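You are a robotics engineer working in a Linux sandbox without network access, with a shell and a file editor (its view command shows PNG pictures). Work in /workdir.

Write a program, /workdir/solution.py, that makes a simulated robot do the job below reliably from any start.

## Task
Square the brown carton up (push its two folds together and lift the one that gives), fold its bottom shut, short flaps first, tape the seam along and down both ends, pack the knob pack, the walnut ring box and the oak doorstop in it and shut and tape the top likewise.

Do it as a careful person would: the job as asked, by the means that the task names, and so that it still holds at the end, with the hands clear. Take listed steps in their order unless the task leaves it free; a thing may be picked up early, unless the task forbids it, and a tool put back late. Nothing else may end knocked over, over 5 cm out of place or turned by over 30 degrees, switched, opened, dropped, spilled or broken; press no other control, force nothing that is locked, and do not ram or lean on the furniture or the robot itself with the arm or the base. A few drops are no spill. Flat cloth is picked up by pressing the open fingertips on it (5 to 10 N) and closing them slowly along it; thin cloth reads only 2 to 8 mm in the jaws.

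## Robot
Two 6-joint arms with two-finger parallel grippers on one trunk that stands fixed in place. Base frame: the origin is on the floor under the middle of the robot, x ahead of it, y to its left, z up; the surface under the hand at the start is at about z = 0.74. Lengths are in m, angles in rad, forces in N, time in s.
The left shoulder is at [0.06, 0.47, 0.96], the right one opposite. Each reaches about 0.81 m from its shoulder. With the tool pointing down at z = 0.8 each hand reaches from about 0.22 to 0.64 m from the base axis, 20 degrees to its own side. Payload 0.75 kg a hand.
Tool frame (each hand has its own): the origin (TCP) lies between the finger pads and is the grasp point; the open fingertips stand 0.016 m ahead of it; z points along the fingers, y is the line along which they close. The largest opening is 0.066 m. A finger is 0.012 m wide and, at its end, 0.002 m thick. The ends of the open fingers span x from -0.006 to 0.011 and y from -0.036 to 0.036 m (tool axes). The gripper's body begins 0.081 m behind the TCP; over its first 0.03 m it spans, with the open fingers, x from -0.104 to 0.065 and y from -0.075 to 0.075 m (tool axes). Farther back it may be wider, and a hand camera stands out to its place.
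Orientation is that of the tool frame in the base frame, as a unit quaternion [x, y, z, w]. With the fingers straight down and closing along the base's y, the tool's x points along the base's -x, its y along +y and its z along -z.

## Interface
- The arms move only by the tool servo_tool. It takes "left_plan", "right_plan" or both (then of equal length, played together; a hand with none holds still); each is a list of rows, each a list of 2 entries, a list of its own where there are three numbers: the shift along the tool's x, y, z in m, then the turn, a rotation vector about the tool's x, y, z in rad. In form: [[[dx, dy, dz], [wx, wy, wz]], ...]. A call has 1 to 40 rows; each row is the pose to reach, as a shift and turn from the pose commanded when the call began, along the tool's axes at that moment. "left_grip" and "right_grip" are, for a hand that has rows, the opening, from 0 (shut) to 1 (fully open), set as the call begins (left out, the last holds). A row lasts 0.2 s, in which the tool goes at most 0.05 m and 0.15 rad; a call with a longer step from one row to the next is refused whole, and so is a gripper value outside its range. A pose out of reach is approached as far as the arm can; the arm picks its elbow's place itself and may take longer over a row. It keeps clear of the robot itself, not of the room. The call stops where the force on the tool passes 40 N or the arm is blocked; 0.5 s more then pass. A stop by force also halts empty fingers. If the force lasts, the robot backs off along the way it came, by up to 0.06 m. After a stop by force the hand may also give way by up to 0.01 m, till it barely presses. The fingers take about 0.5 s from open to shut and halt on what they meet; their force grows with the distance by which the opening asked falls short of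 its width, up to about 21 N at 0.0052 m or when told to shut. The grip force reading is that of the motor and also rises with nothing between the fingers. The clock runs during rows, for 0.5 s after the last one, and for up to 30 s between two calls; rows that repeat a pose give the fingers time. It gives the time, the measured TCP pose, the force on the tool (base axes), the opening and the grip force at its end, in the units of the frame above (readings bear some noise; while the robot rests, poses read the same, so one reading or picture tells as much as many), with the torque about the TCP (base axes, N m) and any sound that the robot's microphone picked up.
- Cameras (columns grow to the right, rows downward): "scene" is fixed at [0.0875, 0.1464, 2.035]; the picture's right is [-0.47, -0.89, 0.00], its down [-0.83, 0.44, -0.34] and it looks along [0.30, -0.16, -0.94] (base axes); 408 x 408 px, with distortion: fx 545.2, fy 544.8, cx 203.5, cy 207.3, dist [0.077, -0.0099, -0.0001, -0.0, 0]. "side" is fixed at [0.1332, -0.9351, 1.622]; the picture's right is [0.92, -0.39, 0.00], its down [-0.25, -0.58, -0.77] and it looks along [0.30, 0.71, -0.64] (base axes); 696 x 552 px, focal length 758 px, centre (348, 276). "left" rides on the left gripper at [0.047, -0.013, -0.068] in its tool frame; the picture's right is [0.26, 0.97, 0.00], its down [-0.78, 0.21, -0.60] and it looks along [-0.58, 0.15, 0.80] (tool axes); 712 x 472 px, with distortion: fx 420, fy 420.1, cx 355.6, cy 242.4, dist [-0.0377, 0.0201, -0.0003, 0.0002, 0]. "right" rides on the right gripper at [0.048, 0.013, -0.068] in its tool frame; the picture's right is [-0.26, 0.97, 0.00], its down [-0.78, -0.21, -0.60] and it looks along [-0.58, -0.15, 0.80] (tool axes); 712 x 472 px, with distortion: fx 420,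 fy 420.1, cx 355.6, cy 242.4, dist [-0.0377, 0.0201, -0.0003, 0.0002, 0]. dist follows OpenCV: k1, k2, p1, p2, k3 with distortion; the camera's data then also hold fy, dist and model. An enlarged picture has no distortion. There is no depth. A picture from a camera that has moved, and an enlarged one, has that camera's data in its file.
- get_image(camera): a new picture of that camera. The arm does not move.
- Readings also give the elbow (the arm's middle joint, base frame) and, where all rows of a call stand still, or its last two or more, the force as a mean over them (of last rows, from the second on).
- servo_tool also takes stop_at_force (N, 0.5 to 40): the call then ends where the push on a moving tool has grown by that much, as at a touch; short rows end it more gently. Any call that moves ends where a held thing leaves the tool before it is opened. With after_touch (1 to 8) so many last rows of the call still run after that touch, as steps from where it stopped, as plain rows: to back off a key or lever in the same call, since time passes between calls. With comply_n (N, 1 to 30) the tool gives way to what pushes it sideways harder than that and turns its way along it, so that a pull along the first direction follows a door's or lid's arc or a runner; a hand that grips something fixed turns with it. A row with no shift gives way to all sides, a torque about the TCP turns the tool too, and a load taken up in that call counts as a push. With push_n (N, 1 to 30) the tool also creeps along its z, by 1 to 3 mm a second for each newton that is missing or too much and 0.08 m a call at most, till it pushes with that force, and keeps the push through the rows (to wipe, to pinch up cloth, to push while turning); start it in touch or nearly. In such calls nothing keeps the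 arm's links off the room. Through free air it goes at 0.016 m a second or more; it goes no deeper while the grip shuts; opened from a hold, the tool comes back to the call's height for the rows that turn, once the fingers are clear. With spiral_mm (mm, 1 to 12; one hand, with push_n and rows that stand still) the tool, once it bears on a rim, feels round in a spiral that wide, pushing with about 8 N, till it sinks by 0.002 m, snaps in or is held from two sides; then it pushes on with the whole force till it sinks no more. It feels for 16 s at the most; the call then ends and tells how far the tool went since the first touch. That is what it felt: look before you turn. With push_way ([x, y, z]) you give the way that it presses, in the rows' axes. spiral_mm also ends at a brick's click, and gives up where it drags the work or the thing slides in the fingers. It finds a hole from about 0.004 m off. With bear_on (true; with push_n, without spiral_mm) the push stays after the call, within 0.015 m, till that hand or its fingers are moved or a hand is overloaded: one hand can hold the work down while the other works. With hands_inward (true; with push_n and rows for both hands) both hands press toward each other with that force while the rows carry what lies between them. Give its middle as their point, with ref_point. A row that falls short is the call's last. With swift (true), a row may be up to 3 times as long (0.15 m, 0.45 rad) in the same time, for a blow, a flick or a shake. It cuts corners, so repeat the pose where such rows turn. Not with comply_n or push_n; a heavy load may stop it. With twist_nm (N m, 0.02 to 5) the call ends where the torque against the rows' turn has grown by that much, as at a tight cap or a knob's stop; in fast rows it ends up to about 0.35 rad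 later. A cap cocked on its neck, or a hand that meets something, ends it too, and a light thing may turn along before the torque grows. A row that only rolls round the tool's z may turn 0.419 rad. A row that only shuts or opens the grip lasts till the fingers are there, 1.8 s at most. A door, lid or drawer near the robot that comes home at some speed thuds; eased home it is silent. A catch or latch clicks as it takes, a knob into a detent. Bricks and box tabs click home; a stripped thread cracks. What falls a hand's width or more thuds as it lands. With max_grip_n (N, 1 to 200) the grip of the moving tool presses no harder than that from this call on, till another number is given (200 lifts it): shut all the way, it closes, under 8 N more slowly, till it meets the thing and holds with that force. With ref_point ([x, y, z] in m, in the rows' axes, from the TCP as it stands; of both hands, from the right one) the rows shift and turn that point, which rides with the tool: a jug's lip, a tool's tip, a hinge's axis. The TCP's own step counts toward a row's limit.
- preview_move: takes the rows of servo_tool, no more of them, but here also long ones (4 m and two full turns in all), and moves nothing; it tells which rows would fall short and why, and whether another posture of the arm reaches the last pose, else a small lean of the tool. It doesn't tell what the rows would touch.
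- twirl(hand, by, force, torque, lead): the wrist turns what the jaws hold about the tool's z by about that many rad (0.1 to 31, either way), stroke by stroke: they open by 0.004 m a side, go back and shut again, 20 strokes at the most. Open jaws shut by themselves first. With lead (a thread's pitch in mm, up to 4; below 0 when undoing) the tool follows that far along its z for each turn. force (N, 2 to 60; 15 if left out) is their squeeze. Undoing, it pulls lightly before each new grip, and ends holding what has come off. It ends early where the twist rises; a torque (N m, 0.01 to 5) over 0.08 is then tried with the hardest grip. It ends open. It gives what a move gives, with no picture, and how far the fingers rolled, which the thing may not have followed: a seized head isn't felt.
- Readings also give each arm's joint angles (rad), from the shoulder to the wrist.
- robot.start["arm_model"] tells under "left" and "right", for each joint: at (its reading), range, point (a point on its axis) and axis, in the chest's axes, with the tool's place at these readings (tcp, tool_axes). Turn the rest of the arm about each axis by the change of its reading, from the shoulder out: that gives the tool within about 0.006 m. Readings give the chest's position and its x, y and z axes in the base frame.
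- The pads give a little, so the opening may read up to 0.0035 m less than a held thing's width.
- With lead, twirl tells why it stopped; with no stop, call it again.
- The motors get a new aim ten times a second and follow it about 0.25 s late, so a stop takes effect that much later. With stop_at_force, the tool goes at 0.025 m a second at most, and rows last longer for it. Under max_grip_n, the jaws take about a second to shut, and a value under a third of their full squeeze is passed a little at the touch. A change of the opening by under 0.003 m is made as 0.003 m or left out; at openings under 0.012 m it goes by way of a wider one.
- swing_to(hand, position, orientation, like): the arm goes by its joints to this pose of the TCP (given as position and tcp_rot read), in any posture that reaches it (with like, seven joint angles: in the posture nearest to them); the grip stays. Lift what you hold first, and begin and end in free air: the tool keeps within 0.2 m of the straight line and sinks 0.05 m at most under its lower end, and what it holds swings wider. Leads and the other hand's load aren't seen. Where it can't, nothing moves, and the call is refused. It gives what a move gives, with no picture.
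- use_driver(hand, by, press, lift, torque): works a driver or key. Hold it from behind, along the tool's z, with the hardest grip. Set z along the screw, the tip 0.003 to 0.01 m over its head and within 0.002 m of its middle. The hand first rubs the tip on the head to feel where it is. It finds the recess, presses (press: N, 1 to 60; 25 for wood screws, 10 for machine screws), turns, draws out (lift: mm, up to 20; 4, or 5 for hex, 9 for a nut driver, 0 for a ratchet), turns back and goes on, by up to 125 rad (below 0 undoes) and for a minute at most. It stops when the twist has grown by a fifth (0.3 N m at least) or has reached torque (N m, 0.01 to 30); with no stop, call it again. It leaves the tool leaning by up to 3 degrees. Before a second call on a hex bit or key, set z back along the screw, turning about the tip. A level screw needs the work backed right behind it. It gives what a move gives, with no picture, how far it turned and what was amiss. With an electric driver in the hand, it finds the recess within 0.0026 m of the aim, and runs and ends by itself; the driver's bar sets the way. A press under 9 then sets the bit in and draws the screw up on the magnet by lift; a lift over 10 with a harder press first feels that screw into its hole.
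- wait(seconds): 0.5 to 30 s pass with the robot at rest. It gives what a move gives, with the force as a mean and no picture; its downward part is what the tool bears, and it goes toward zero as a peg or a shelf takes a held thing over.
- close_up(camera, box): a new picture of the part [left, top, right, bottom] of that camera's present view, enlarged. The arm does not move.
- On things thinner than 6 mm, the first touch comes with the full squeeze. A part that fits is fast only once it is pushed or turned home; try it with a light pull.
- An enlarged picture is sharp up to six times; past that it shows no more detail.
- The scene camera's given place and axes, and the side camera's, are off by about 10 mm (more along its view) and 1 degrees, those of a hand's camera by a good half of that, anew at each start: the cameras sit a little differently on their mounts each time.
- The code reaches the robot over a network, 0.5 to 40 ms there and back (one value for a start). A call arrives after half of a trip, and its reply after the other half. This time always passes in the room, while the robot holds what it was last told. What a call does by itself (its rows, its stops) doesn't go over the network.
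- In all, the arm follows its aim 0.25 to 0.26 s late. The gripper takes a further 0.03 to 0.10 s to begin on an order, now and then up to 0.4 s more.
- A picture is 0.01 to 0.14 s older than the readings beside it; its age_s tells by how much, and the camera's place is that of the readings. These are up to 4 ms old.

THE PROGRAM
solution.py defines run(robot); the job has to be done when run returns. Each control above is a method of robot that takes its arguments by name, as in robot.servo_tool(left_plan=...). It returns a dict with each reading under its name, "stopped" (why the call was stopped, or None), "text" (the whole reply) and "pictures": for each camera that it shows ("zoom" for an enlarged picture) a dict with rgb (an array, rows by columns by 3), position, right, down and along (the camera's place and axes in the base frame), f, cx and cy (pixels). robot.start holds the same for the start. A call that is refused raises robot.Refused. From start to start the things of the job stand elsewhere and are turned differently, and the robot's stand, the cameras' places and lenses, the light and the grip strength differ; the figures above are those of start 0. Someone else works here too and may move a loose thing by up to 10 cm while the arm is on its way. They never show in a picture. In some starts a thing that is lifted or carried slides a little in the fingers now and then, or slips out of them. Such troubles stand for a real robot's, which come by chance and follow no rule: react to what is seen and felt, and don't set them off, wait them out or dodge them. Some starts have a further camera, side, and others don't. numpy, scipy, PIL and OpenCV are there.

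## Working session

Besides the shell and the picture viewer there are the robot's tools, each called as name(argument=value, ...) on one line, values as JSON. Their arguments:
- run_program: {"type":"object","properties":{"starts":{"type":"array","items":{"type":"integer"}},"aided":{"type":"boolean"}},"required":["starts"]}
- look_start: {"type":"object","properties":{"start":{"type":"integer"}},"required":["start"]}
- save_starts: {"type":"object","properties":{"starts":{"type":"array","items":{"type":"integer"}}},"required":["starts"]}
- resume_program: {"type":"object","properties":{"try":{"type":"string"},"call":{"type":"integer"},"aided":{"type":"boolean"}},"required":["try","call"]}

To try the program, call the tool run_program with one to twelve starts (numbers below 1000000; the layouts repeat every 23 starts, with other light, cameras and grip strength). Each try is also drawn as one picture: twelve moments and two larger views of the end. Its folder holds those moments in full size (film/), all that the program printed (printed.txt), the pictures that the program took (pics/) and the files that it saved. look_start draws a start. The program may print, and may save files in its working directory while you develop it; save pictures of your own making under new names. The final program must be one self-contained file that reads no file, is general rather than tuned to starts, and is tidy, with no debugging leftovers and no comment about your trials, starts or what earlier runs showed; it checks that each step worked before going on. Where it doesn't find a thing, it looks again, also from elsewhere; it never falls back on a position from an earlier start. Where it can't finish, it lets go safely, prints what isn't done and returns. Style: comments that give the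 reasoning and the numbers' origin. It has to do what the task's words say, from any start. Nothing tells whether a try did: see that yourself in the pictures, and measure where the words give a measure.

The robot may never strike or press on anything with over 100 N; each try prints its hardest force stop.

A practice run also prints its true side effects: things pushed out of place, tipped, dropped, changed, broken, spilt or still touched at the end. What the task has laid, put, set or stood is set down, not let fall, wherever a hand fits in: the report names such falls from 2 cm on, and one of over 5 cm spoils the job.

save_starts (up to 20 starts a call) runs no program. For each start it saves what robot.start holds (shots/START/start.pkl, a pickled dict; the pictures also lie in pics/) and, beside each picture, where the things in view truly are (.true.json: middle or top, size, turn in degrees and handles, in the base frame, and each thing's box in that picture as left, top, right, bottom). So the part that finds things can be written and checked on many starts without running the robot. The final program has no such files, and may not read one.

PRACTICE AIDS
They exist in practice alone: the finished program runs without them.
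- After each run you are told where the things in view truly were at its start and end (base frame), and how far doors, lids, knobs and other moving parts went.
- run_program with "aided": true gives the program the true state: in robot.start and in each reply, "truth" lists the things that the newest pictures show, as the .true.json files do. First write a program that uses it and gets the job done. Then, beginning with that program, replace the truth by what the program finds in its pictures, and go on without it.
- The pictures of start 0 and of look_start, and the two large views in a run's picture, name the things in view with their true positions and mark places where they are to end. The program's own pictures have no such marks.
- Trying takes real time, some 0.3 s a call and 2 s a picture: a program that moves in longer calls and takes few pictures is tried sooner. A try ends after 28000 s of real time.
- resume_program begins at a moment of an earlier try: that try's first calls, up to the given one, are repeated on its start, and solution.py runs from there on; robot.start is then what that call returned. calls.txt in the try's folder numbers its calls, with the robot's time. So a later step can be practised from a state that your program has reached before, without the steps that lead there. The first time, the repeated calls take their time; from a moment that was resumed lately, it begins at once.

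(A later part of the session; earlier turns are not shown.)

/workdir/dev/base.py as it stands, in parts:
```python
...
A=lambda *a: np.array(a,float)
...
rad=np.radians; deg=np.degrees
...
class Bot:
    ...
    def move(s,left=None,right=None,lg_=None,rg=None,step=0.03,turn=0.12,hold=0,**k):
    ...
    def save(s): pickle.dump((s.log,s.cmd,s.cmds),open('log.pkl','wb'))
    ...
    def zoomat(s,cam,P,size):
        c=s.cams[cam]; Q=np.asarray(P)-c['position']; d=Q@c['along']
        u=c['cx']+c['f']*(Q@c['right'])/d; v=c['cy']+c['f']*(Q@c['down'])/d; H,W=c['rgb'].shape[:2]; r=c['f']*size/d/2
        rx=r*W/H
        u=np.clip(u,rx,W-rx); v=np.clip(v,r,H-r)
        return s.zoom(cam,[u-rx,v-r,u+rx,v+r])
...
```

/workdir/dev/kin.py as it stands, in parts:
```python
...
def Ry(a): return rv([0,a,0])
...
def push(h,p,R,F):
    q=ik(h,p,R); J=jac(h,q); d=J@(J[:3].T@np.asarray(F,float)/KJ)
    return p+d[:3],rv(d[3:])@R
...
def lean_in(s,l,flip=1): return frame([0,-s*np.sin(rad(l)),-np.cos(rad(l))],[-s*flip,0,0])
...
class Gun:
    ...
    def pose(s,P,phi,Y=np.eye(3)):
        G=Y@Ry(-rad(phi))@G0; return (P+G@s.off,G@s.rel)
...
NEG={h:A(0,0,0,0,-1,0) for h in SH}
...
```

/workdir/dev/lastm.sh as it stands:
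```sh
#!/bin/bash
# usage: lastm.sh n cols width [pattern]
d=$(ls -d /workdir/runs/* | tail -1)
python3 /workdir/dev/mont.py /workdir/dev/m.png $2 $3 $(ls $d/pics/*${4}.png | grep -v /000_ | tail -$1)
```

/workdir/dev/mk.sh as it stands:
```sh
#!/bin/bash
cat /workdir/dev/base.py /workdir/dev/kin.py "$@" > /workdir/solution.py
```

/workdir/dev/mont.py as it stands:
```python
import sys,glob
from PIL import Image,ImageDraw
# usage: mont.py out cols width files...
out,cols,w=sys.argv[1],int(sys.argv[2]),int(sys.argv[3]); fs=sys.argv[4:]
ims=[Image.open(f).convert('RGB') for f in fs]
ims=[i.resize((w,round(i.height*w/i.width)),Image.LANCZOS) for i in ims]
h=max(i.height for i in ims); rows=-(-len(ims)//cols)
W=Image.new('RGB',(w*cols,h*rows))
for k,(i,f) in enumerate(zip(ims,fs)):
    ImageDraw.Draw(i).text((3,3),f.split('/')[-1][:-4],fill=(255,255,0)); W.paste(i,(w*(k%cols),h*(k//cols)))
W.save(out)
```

resume_program(try="059_start13", call=161, aided=true)

```text
start 13: the program ran to its end; ended at 306 s after 22 calls; force stops 0; side effects: none; picture: runs/060_start13/film.png
truly, at the start (base frame, m): brown carton middle [0.39, -0.09, 0.742], turned -90.0 degrees; knob pack middle [0.55, 0.005, 0.756], turned 97.0 degrees; brown carton inside top [0.348, -0.09, 0.808], turned -90.0 degrees; walnut ring box middle [0.393, 0.183, 0.759], turned 20.0 degrees; oak doorstop middle [0.466, 0.117, 0.757], turned 88.0 degrees; brown carton front bottom flap middle [0.309, -0.09, 0.742], turned to 0.0 degrees (shut 90.0, open 0.0); brown carton left bottom flap middle [0.313, -0.06, 0.748], turned to 0.0 degrees (shut 90.0, open 0.0); brown carton back bottom flap middle [0.309, -0.22, 0.75], turned to 0.0 degrees (shut 90.0, open 0.0); brown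 carton left wall middle [0.39, -0.06, 0.748], turned to 2.0 degrees (shut 90.0, open 0.0); brown carton back wall middle [0.39, -0.22, 0.75], turned to 178.0 degrees (shut 90.0, open 0.0); brown carton left top flap middle [0.467, -0.06, 0.748], turned to 0.0 degrees (shut 90.0, open 0.0); brown carton front top flap middle [0.471, -0.09, 0.742], turned to 0.0 degrees (shut 90.0, open 0.0); brown carton back top flap middle [0.471, -0.22, 0.75], turned to 0.0 degrees (shut 90.0, open 0.0); red tape gun middle [0.434, -0.461, 0.769], turned 10.0 degrees; carton leaflet middle [0.719, -0.155, 0.873], turned -90.0 degrees
truly, at the end (base frame, m): brown carton middle [0.4, -0.126, 0.79], turned 176.0 degrees; knob pack middle [0.598, 0.008, 0.756], turned 90.0 degrees; brown carton inside top [0.405, -0.06, 0.748], turned 176.0 degrees; walnut ring box middle [0.395, 0.197, 0.759], turned 12.0 degrees; oak doorstop middle [0.466, 0.117, 0.757], turned 88.0 degrees; brown carton back top flap middle [0.403, 0.007, 0.871], turned to 0.2 degrees (shut 90.0, open 0.0); brown carton front top flap middle [0.4, -0.126, 0.871], turned to -0.1 degrees (shut 90.0, open 0.0); brown carton back wall middle [0.403, 0.007, 0.79], turned to 93.0 degrees (shut 90.0, open 0.0); brown carton right top flap middle [0.305, -0.053, 0.867], turned to -0.0 degrees (shut 90.0, open 0.0); brown carton left top flap middle [0.498, -0.066, 0.867], turned to -0.0 degrees (shut 90.0, open 0.0); brown carton right wall middle [0.305, -0.053, 0.79], turned to 87.0 degrees (shut 90.0, open 0.0); brown carton back bottom flap middle [0.4, -0.026, 0.742], turned to 90.2 degrees (shut 90.0, open 0.0); brown carton left wall middle [0.498, -0.066, 0.79], turned to 87.0 degrees (shut 90.0, open 0.0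); brown carton front bottom flap middle [0.402, -0.093, 0.742], turned to 90.2 degrees (shut 90.0, open 0.0); brown carton right bottom flap middle [0.338, -0.053, 0.746], turned to 89.9 degrees (shut 90.0, open 0.0); brown carton left bottom flap middle [0.465, -0.065, 0.746], turned to 89.9 degrees (shut 90.0, open 0.0)
truly, parts that move: brown carton front bottom flap turns from 90 (shut) to 0 (open) degrees: 0 at the start, 0 to 90.3 on the way, 90.2 at the end; brown carton left bottom flap turns from 90 (shut) to 0 (open) degrees: 0 at the start, 0 to 90 on the way, 89.9 at the end; brown carton back bottom flap turns from 90 (shut) to 0 (open) degrees: 0 at the start, 0 to 90.4 on the way, 90.2 at the end; brown carton left wall turns from 90 (shut) to 0 (open) degrees: 2 at the start, 2 to 87 on the way, 87 at the end; brown carton back wall turns from 90 (shut) to 0 (open) degrees: 178 at the start, 93 to 178 on the way, 93 at the end; brown carton left top flap turns from 90 (shut) to 0 (open) degrees: 0 at the start, 0 to 0 on the way, -0 at the end; brown carton front top flap turns from 90 (shut) to 0 (open) degrees: 0 at the start, -0.2 to 1.6 on the way, -0.1 at the end; brown carton back top flap turns from 90 (shut) to 0 (open) degrees: 0 at the start, 0 to 0.2 on the way, 0.2 at the end
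[ 0.391 -0.059  0.83 ] -0.017453292519943098
[ 0.55   0.541  1.915 -1.138 -1.255  2.171] [ 0.265  0.431  2.154 -1.323 -1.431  2.096]
167  l p[0.393 0.038 0.829] e[ 0. -1.  3.] r[-0.2  0.2  0.1] F[-2.9, 0.8, 3.3] w0.0232
167  r p[ 0.39  -0.156  0.828] e[1. 2. 4.] r[ 0.2  0.5 -0.3] F[-3.2, -1.2, 3.4] w0.0232
169  l p[0.411 0.026 0.829] e[19. 15.  3.] r[-0.3  0.2  2.5] F[-4.0, 15.0, 5.2] w0.0236
169  r p[ 0.4   -0.142  0.829] e[ 11. -12.   5.] r[ 0.5  0.1 -2.2] F[-4.4, -13.0, 5.9] w0.0224
   car sq ([0.397, -0.125, 0.854], -4.0, 90) wall 87.0 bb=90 fb=90 lb=90 rb=90 bt=0 lt=0
   car  ([0.4, -0.125, 0.862], -4.0, 90) wall 87.0 bb=90 fb=90 lb=90 rb=90 bt=0 lt=0
172  l p[0.412 0.027 0.881] e[20. 16. -9.] r[0.4 1.3 2.4] F[1.2, 7.2, -3.4] w0.0232
172  r p[ 0.404 -0.142  0.884] e[ 15. -12.  -7.] r[-0.4  1.4 -2.4] F[4.8, -6.8, -5.5] w0.0232
   car 0 ([0.386, -0.124, 0.898], 0.0, 92) wall 87.0 bb=90 fb=90 lb=90 rb=90 bt=0 lt=0
174  l p[0.41  0.027 0.856] e[19. 16. -1.] r[0.5 0.6 2.7] F[-3.1, 12.5, 2.5] w0.0232
174  r p[ 0.402 -0.142  0.859] e[ 12. -12.   2.] r[-0.   0.9 -2.3] F[-3.2, -10.8, 2.2] w0.0232
   car 1 ([0.379, -0.124, 0.854], 83.0, 94) wall 87.0 bb=90 fb=90 lb=90 rb=90 bt=0 lt=0 rt=-0
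176  l p[0.413 0.027 0.872] e[21. 16. -8.] r[0.5 0.8 2.9] F[4.9, 6.0, -3.0] w0.0232
176  r p[ 0.403 -0.142  0.875] e[ 14. -11.  -5.] r[-0.3  1.2 -2.3] F[1.2, -8.6, -3.3] w0.0232
   car 2 ([0.391, -0.125, 0.855], 171.0, 95) wall 87.0 bb=90 fb=90 lb=90 rb=90 bt=0 lt=0 rt=-0
178  l p[0.41  0.026 0.834] e[19. 15.  2.] r[-0.2  0.6  2.4] F[-3.9, 13.3, 4.5] w0.0236
178  r p[ 0.401 -0.142  0.83 ] e[ 12. -12.  -2.] r[-0.5  1.1 -2.5] F[-2.7, -12.0, 0.8] w0.0236
   car 3 ([0.408, -0.127, 0.806], 174.0, 91) wall 87.0 bb=90 fb=90 lb=90 rb=90 bt=0 ft=-0 lt=-0 rt=-0
   car  ([0.409, -0.127, 0.795], 175.0, 91) wall 87.0 bb=90 fb=90 lb=90 rb=90 bt=0 ft=-0 lt=-0 rt=-0
179  l p[0.41  0.026 0.823] e[19. 15.  2.] r[-0.2  0.5  2.3] F[-3.1, 13.3, 4.2] w0.0236
179  r p[ 0.402 -0.142  0.819] e[ 13. -12.  -2.] r[-0.5  1.1 -2.5] F[-3.4, -12.8, 0.8] w0.0236
   car  ([0.4, -0.126, 0.79], 176.0, 90) wall 87.0 bb=90 fb=90 lb=90 rb=90 bt=0 ft=-0 lt=-0 rt=-0
   car  ([0.4, -0.126, 0.79], 176.0, 90) wall 87.0 bb=90 fb=90 lb=90 rb=90 bt=0 ft=-0 lt=-0 rt=-0
```

```bash
cd /workdir; dev/lastm.sh 8 4 400
```

```text
(no output)
```

View /workdir/dev/m.png

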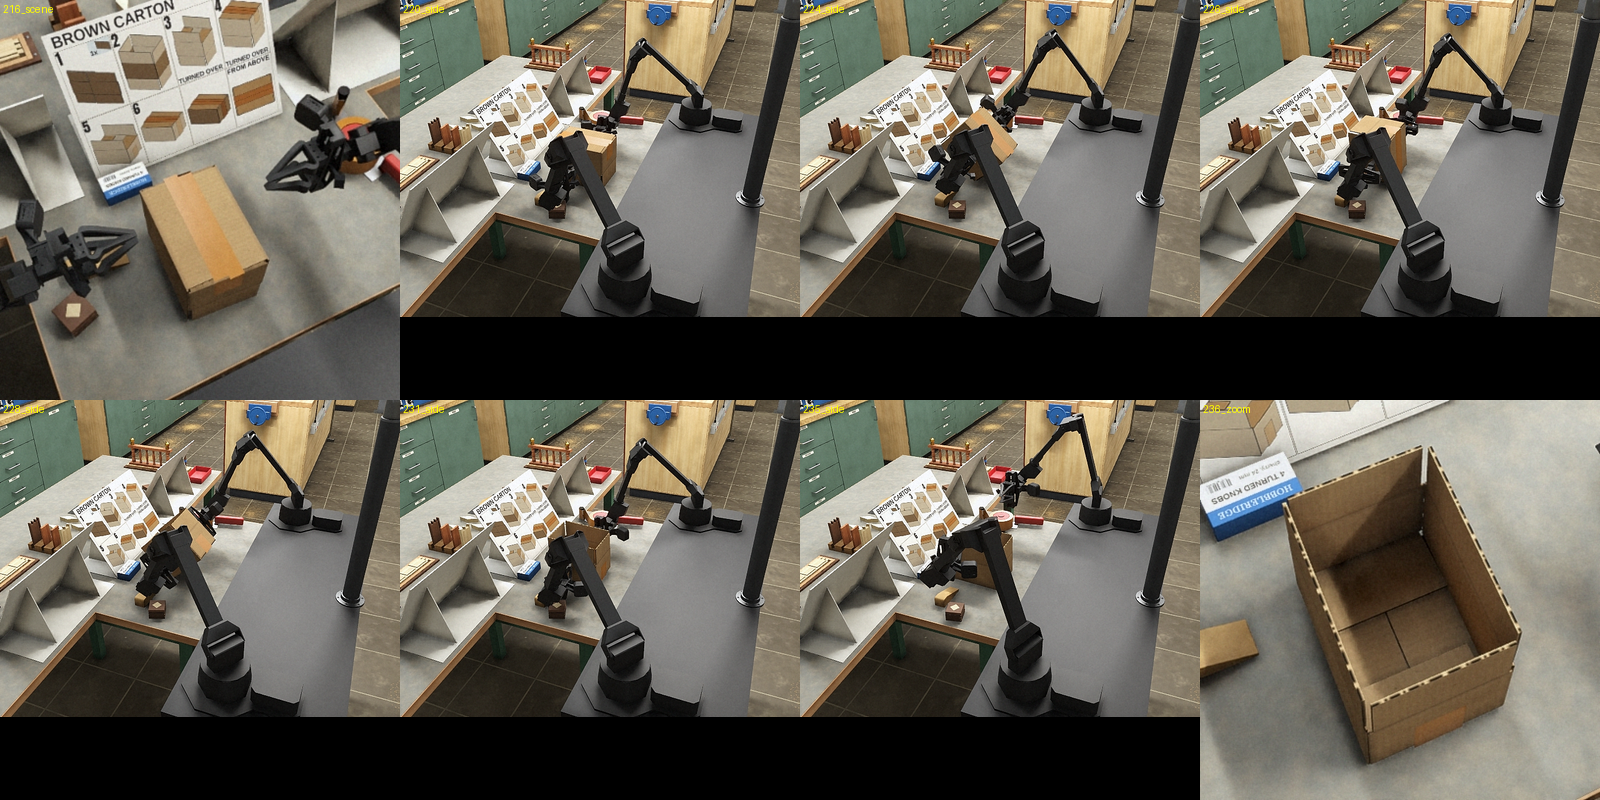

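```bash
cd /workdir
cat > dev/e44.py <<'E'
START=13
def run(robot):
    b=Bot(robot,('060_start13',183))
    P=A(0.3,0.0,1.15)
    for th,g in ((90,1),(0,1),(0,0.0)):
        b.move(left=(P,Ry(rad(th))@lean_in(1,90,-1)),lg_=g,hold=2); b.zoomat('scene',P+A(0,0.09,0),0.32); print(b.pose('left'))
    b.save()
E
dev/mk.sh dev/e44.py; cat dev/rect.py; tail -3 runs/060_start13/calls.txt
```

```text
# usage: rect.py pic origin(3) u(3) v(3) half_u half_v  -> rectified plane view with a 10mm grid (dev/m.png)
import sys,json,numpy as np,cv2
def load(f):
    c=json.load(open(f[:-4]+'.json')); return cv2.imread(f),c
def proj(c,P):
    Q=P-np.array(c['position']); d=Q@np.array(c['along']); x=Q@np.array(c['right'])/d; y=Q@np.array(c['down'])/d
    k=c.get('dist') or [0]*5; r=x*x+y*y; g=1+k[0]*r+k[1]*r*r
    return c['cx']+c['f']*x*g,c['cy']+c.get('fy',c['f'])*y*g
def rect(f,o,u,v,hu,hv,s=3):
    im,c=load(f); a,b=np.meshgrid(np.arange(-hu*s,hu*s)/s,np.arange(hv*s,-hv*s,-1)/s)
    X,Y=proj(c,np.array(o)+a[...,None]*1e-3*np.array(u)+b[...,None]*1e-3*np.array(v))
    R=cv2.remap(im,X.astype('f4'),Y.astype('f4'),cv2.INTER_LINEAR)
    for i in range(-(hu//20)*20,hu,20):
        for j in range(-(hv//20)*20,hv,20): cv2.circle(R,((i+hu)*s,(hv-j)*s),3 if i==j==0 else 1,(255,255,0),-1)
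    return R
if __name__=='__main__':
    a=list(map(float,sys.argv[2:])); cv2.imwrite('/workdir/dev/m.png',rect(sys.argv[1],a[:3],a[3:6],a[6:9],int(a[9]),int(a[10])))
181 305.8 s servo_tool
182 305.8 s get_image
183 305.9 s close_up
```

resume_program(try="060_start13", call=183)

```text
start 13: the program ran to its end; ended at 318 s after 6 calls; force stops 0; side effects: none; picture: runs/061_start13/film.png
truly, at the start (base frame, m): brown carton middle [0.39, -0.09, 0.742], turned -90.0 degrees; knob pack middle [0.55, 0.005, 0.756], turned 97.0 degrees; brown carton inside top [0.348, -0.09, 0.808], turned -90.0 degrees; walnut ring box middle [0.393, 0.183, 0.759], turned 20.0 degrees; oak doorstop middle [0.466, 0.117, 0.757], turned 88.0 degrees; brown carton front bottom flap middle [0.309, -0.09, 0.742], turned to 0.0 degrees (shut 90.0, open 0.0); brown carton left bottom flap middle [0.313, -0.06, 0.748], turned to 0.0 degrees (shut 90.0, open 0.0); brown carton back bottom flap middle [0.309, -0.22, 0.75], turned to 0.0 degrees (shut 90.0, open 0.0); brown carton left wall middle [0.39, -0.06, 0.748], turned to 2.0 degrees (shut 90.0, open 0.0); brown carton back wall middle [0.39, -0.22, 0.75], turned to 178.0 degrees (shut 90.0, open 0.0); brown carton left top flap middle [0.467, -0.06, 0.748], turned to 0.0 degrees (shut 90.0, open 0.0); brown carton front top flap middle [0.471, -0.09, 0.742], turned to 0.0 degrees (shut 90.0, open 0.0); brown carton back top flap middle [0.471, -0.22, 0.75], turned to 0.0 degrees (shut 90.0, open 0.0); red tape gun middle [0.434, -0.461, 0.769], turned 10.0 degrees; carton leaflet middle [0.719, -0.155, 0.873], turned -90.0 degrees
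truly, at the end (base frame, m): brown carton middle [0.4, -0.126, 0.79], turned 176.0 degrees; knob pack middle [0.598, 0.008, 0.756], turned 90.0 degrees; brown carton inside top [0.405, -0.06, 0.748], turned 176.0 degrees; walnut ring box middle [0.395, 0.197, 0.759], turned 12.0 degrees; oak doorstop middle [0.466, 0.117, 0.757], turned 88.0 degrees; brown carton front top flap middle [0.4, -0.126, 0.871], turned to -0.1 degrees (shut 90.0, open 0.0); brown carton left top flap middle [0.498, -0.066, 0.867], turned to -0.0 degrees (shut 90.0, open 0.0); brown carton right top flap middle [0.305, -0.053, 0.867], turned to -0.0 degrees (shut 90.0, open 0.0); brown carton back top flap middle [0.403, 0.007, 0.871], turned to 0.2 degrees (shut 90.0, open 0.0); brown carton left wall middle [0.498, -0.066, 0.79], turned to 87.0 degrees (shut 90.0, open 0.0); brown carton right wall middle [0.305, -0.053, 0.79], turned to 87.0 degrees (shut 90.0, open 0.0); brown carton front bottom flap middle [0.402, -0.093, 0.742], turned to 90.2 degrees (shut 90.0, open 0.0); red tape gun middle [0.438, -0.458, 0.769], turned 10.0 degrees; brown carton left bottom flap middle [0.465, -0.065, 0.746], turned to 89.9 degrees (shut 90.0, open 0.0); brown carton right bottom flap middle [0.338, -0.053, 0.746], turned to 89.9 degrees (shut 90.0, open 0.0); brown carton back wall middle [0.403, 0.007, 0.79], turned to 93.0 degrees (shut 90.0, open 0.0)
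truly, parts that move: brown carton front bottom flap turns from 90 (shut) to 0 (open) degrees: 0 at the start, 0 to 90.2 on the way, 90.2 at the end; brown carton left bottom flap turns from 90 (shut) to 0 (open) degrees: 0 at the start, 0 to 90 on the way, 89.9 at the end; brown carton back bottom flap turns from 90 (shut) to 0 (open) degrees: 0 at the start, 0 to 90.3 on the way, 90.2 at the end; brown carton left wall turns from 90 (shut) to 0 (open) degrees: 2 at the start, 2 to 87 on the way, 87 at the end; brown carton back wall turns from 90 (shut) to 0 (open) degrees: 178 at the start, 93 to 178 on the way, 93 at the end; brown carton left top flap turns from 90 (shut) to 0 (open) degrees: 0 at the start, 0 to 0 on the way, -0 at the end; brown carton front top flap turns from 90 (shut) to 0 (open) degrees: 0 at the start, -0.2 to 0 on the way, -0.1 at the end; brown carton back top flap turns from 90 (shut) to 0 (open) degrees: 0 at the start, 0 to 0.2 on the way, 0.2 at the end
(array([0.3028, 0.0011, 1.1394]), array([[-0.9999, -0.0114,  0.0084],
       [-0.0086,  0.0141, -0.9999],
       [ 0.0113, -0.9998, -0.0142]]))
(array([0.3022, 0.0011, 1.142 ]), array([[-0.0111,  0.9999,  0.0069],
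       [ 0.015 ,  0.0071, -0.9999],
       [-0.9998, -0.011 , -0.015 ]]))
(array([0.3016, 0.0009, 1.1426]), array([[-0.008 ,  1.    ,  0.004 ],
       [ 0.012 ,  0.004 , -0.9999],
       [-0.9999, -0.008 , -0.012 ]]))
```

```bash
cd /workdir; ls; ls dev
```

```text
dev
pics
runs
shots
solution.py
start0
base.py
cam.py
e1.py
e10.py
e11.py
e12.py
e13.py
e14.py
e15.py
e16.py
e17.py
e18.py
e19.py
e2.py
e20.py
e21.py
e22.py
e23.py
e24.py
e25.py
e26.py
e27.py
e28.py
e29.py
e3.py
e30.py
e31.py
e32.py
e33.py
e34.py
e35.py
e36.py
e37.py
e38.py
e39.py
e4.py
e40.py
e41.py
e42.py
e43.py
e44.py
e5.py
e6.py
e7.py
e8.py
e9.py
fitk.py
kin.py
lastm.sh
m.png
m1.png
mk.sh
mont.py
rect.py
t1.py
t2.py
t3.py
t4.py
t5.py
tab.py
tru.py
txt.py
```

```bash
cd /workdir; cat dev/base.py; cat dev/mk.sh; cat dev/lastm.sh; cat dev/rect.py
```

```text
import numpy as np, cv2, pickle, json
from scipy.spatial.transform import Rotation as Rot
np.set_printoptions(precision=4, suppress=True, linewidth=200)
START=0
A=lambda *a: np.array(a,float)
def unit(v): v=np.asarray(v,float); return v/np.linalg.norm(v)
def rv(v): return Rot.from_rotvec(v).as_matrix()
def lg(R): return Rot.from_matrix(R).as_rotvec()
def Rz(a): return rv([0,0,a])
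rad=np.radians; deg=np.degrees
def frame(z,y):
    z=unit(z); y=np.asarray(y,float); y=unit(y-z*(y@z)); return np.column_stack([np.cross(y,z),y,z])
DOWN=frame([0,0,-1],[0,1,0])
class Bot:
    def __init__(s,robot,res=None):
        s.r=robot; s.cams=pickle.load(open(f"/workdir/shots/{START}/start.pkl","rb"))["pictures"]; s.last=robot.start; s.n=0; s.log=[]
        s.cmd={h:s.pose(h) for h in('left','right')}
        s.cmds={}
        if res:
            d=pickle.load(open(f'/workdir/runs/{res[0]}/log.pkl','rb')); s.n=res[1]
            if len(d)>2: s.cmds={k:v for k,v in d[2].items() if k<=s.n}; s.cmd=dict(s.cmds[max(s.cmds)])
            else: s.cmd=d[1]; s.cmds[s.n]=dict(s.cmd)
    def pose(s,h): return np.array(s.last[h+'_position'],float),Rot.from_quat(s.last[h+'_tcp_rot']).as_matrix()
    def call(s,name,**k):
        r=getattr(s.r,name)(**k); s.n+=1
        if 'left_position' in r: s.last=r
        s.log.append((name,k,{a:b for a,b in r.items() if a!='pictures'},{c:{a:b for a,b in p.items() if a!='rgb'} for c,p in r.get('pictures',{}).items()}))
        return r
    def pic(s,c): return s.call('get_image',camera=c)
    def zoom(s,c,box): return s.call('close_up',camera=c,box=[int(b) for b in box])
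    def move(s,left=None,right=None,lg_=None,rg=None,step=0.03,turn=0.12,hold=0,**k):
        W={h:(w if isinstance(w,list) else [w]) for h,w in(('left',left),('right',right)) if w is not None}
        n=max(len(w) for w in W.values()); P={h:[] for h in W}; cur=dict(s.cmd)
        for i in range(n):
            T={h:w[min(i,len(w)-1)] for h,w in W.items()}
            T={h:(np.asarray(t[0],float),cur[h][1] if t[1] is None else t[1]) for h,t in T.items()}
            m=max(1,*[int(np.ceil(max(np.linalg.norm(T[h][0]-cur[h][0])/step,np.linalg.norm(lg(cur[h][1].T@T[h][1]))/turn)-1e-6)) for h in W])
            for h in W:
                (p,R),(q,Q)=cur[h],T[h]; w=lg(R.T@Q)
                P[h]+=[(p+(q-p)*j/m,R@rv(w*j/m)) for j in range(1,m+1)]; cur[h]=T[h]
        for h in W: P[h]+=[P[h][-1]]*hold
        N=len(next(iter(P.values())))
        for a in range(0,N,40):
            kw=dict(k)
            for h in W:
                p,R=s.cmd[h]
                kw[h+'_plan']=[[list(map(float,R.T@(q-p))),list(map(float,lg(R.T@Q)))] for q,Q in P[h][a:a+40]]
            if lg_ is not None: kw['left_grip']=lg_
            if rg is not None: kw['right_grip']=rg
            r=s.call('servo_tool',**kw)
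            for h in W: s.cmd[h]=P[h][min(a+40,N)-1]
            for key in r:
                if 'out of reach' in key: print('  REACH',key[:5],str(r[key])[:150]); s.cmd[key.split()[0]]=s.pose(key.split()[0])
            if r['stopped']:
                print('  STOP',r['stopped'])
                for h in s.cmd: s.cmd[h]=s.pose(h)
                s.cmds[s.n]=dict(s.cmd); break
            s.cmds[s.n]=dict(s.cmd)
        return r
    def show(s,tag='',hands=('left','right')):
        for h in hands:
            p,R=s.pose(h); q,Q=s.cmd[h]
            print(f"{s.n} {tag} {h[0]} p{np.round(p,3)} e{np.round((p-q)*1e3,0)} r{np.round(deg(lg(R@Q.T)),1)} F{s.last[h+'_wrist_force']} w{s.last[h+'_grip_width']}")
    def save(s): pickle.dump((s.log,s.cmd,s.cmds),open('log.pkl','wb'))
    def goto(s,left=None,right=None,tol=0.002,it=3,**k):
        T={h:t for h,t in(('left',left),('right',right)) if t is not None}
        r=s.move(left=left,right=right,hold=1,**k)
        for i in range(it):
            W={}
            for h,(q,Q) in T.items():
                p,R=s.pose(h); e=q-p; w=lg(Q@R.T)
                if np.linalg.norm(e)>tol or np.linalg.norm(w)>0.015: W[h]=(s.cmd[h][0]+e,rv(w)@s.cmd[h][1])
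            if not W or r['stopped']: break
            r=s.move(**W,hold=1)
        return r
    def T(s,name):
        for t in s.last.get('truth',[]):
            if t['name']==name: return t
    def gun(s,tag=''):
        t=s.T('red tape gun')
        if t: print('   gun',tag,t['centre'],t['handles'][0],'yaw',t['yaw'],'tilt',t['tilt'],t['foot_top_z'],'tq',s.last['right_torque'],'w',s.last['right_grip_width'])
    def zoomat(s,cam,P,size):
        c=s.cams[cam]; Q=np.asarray(P)-c['position']; d=Q@c['along']
        u=c['cx']+c['f']*(Q@c['right'])/d; v=c['cy']+c['f']*(Q@c['down'])/d; H,W=c['rgb'].shape[:2]; r=c['f']*size/d/2
        rx=r*W/H
        u=np.clip(u,rx,W-rx); v=np.clip(v,r,H-r)
        return s.zoom(cam,[u-rx,v-r,u+rx,v+r])
    def car(s,tag=''):
        T={t['name'].replace('brown carton','').strip():t for t in s.last.get('truth',[]) if 'brown carton' in t['name']}
        c=T.get(''); w=T.get('left wall') or {}
        print('   car',tag,c and (c['centre'],c['yaw'],c['tilt']),'wall',w.get('now'),' '.join(''.join(x[0] for x in n.split()[:2])+f"={t['now']:.0f}" for n,t in sorted(T.items(),key=lambda a:a[0].split()[1:]+[a[0]]) if 'flap' in n))
#!/bin/bash
cat /workdir/dev/base.py /workdir/dev/kin.py "$@" > /workdir/solution.py
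#!/bin/bash
# usage: lastm.sh n cols width [pattern]
d=$(ls -d /workdir/runs/* | tail -1)
python3 /workdir/dev/mont.py /workdir/dev/m.png $2 $3 $(ls $d/pics/*${4}.png | grep -v /000_ | tail -$1)
# usage: rect.py pic origin(3) u(3) v(3) half_u half_v  -> rectified plane view with a 10mm grid (dev/m.png)
import sys,json,numpy as np,cv2
def load(f):
    c=json.load(open(f[:-4]+'.json')); return cv2.imread(f),c
def proj(c,P):
    Q=P-np.array(c['position']); d=Q@np.array(c['along']); x=Q@np.array(c['right'])/d; y=Q@np.array(c['down'])/d
    k=c.get('dist') or [0]*5; r=x*x+y*y; g=1+k[0]*r+k[1]*r*r
    return c['cx']+c['f']*x*g,c['cy']+c.get('fy',c['f'])*y*g
def rect(f,o,u,v,hu,hv,s=3):
    im,c=load(f); a,b=np.meshgrid(np.arange(-hu*s,hu*s)/s,np.arange(hv*s,-hv*s,-1)/s)
    X,Y=proj(c,np.array(o)+a[...,None]*1e-3*np.array(u)+b[...,None]*1e-3*np.array(v))
    R=cv2.remap(im,X.astype('f4'),Y.astype('f4'),cv2.INTER_LINEAR)
    for i in range(-(hu//20)*20,hu,20):
        for j in range(-(hv//20)*20,hv,20): cv2.circle(R,((i+hu)*s,(hv-j)*s),3 if i==j==0 else 1,(255,255,0),-1)
    return R
if __name__=='__main__':
    a=list(map(float,sys.argv[2:])); cv2.imwrite('/workdir/dev/m.png',rect(sys.argv[1],a[:3],a[3:6],a[6:9],int(a[9]),int(a[10])))
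```

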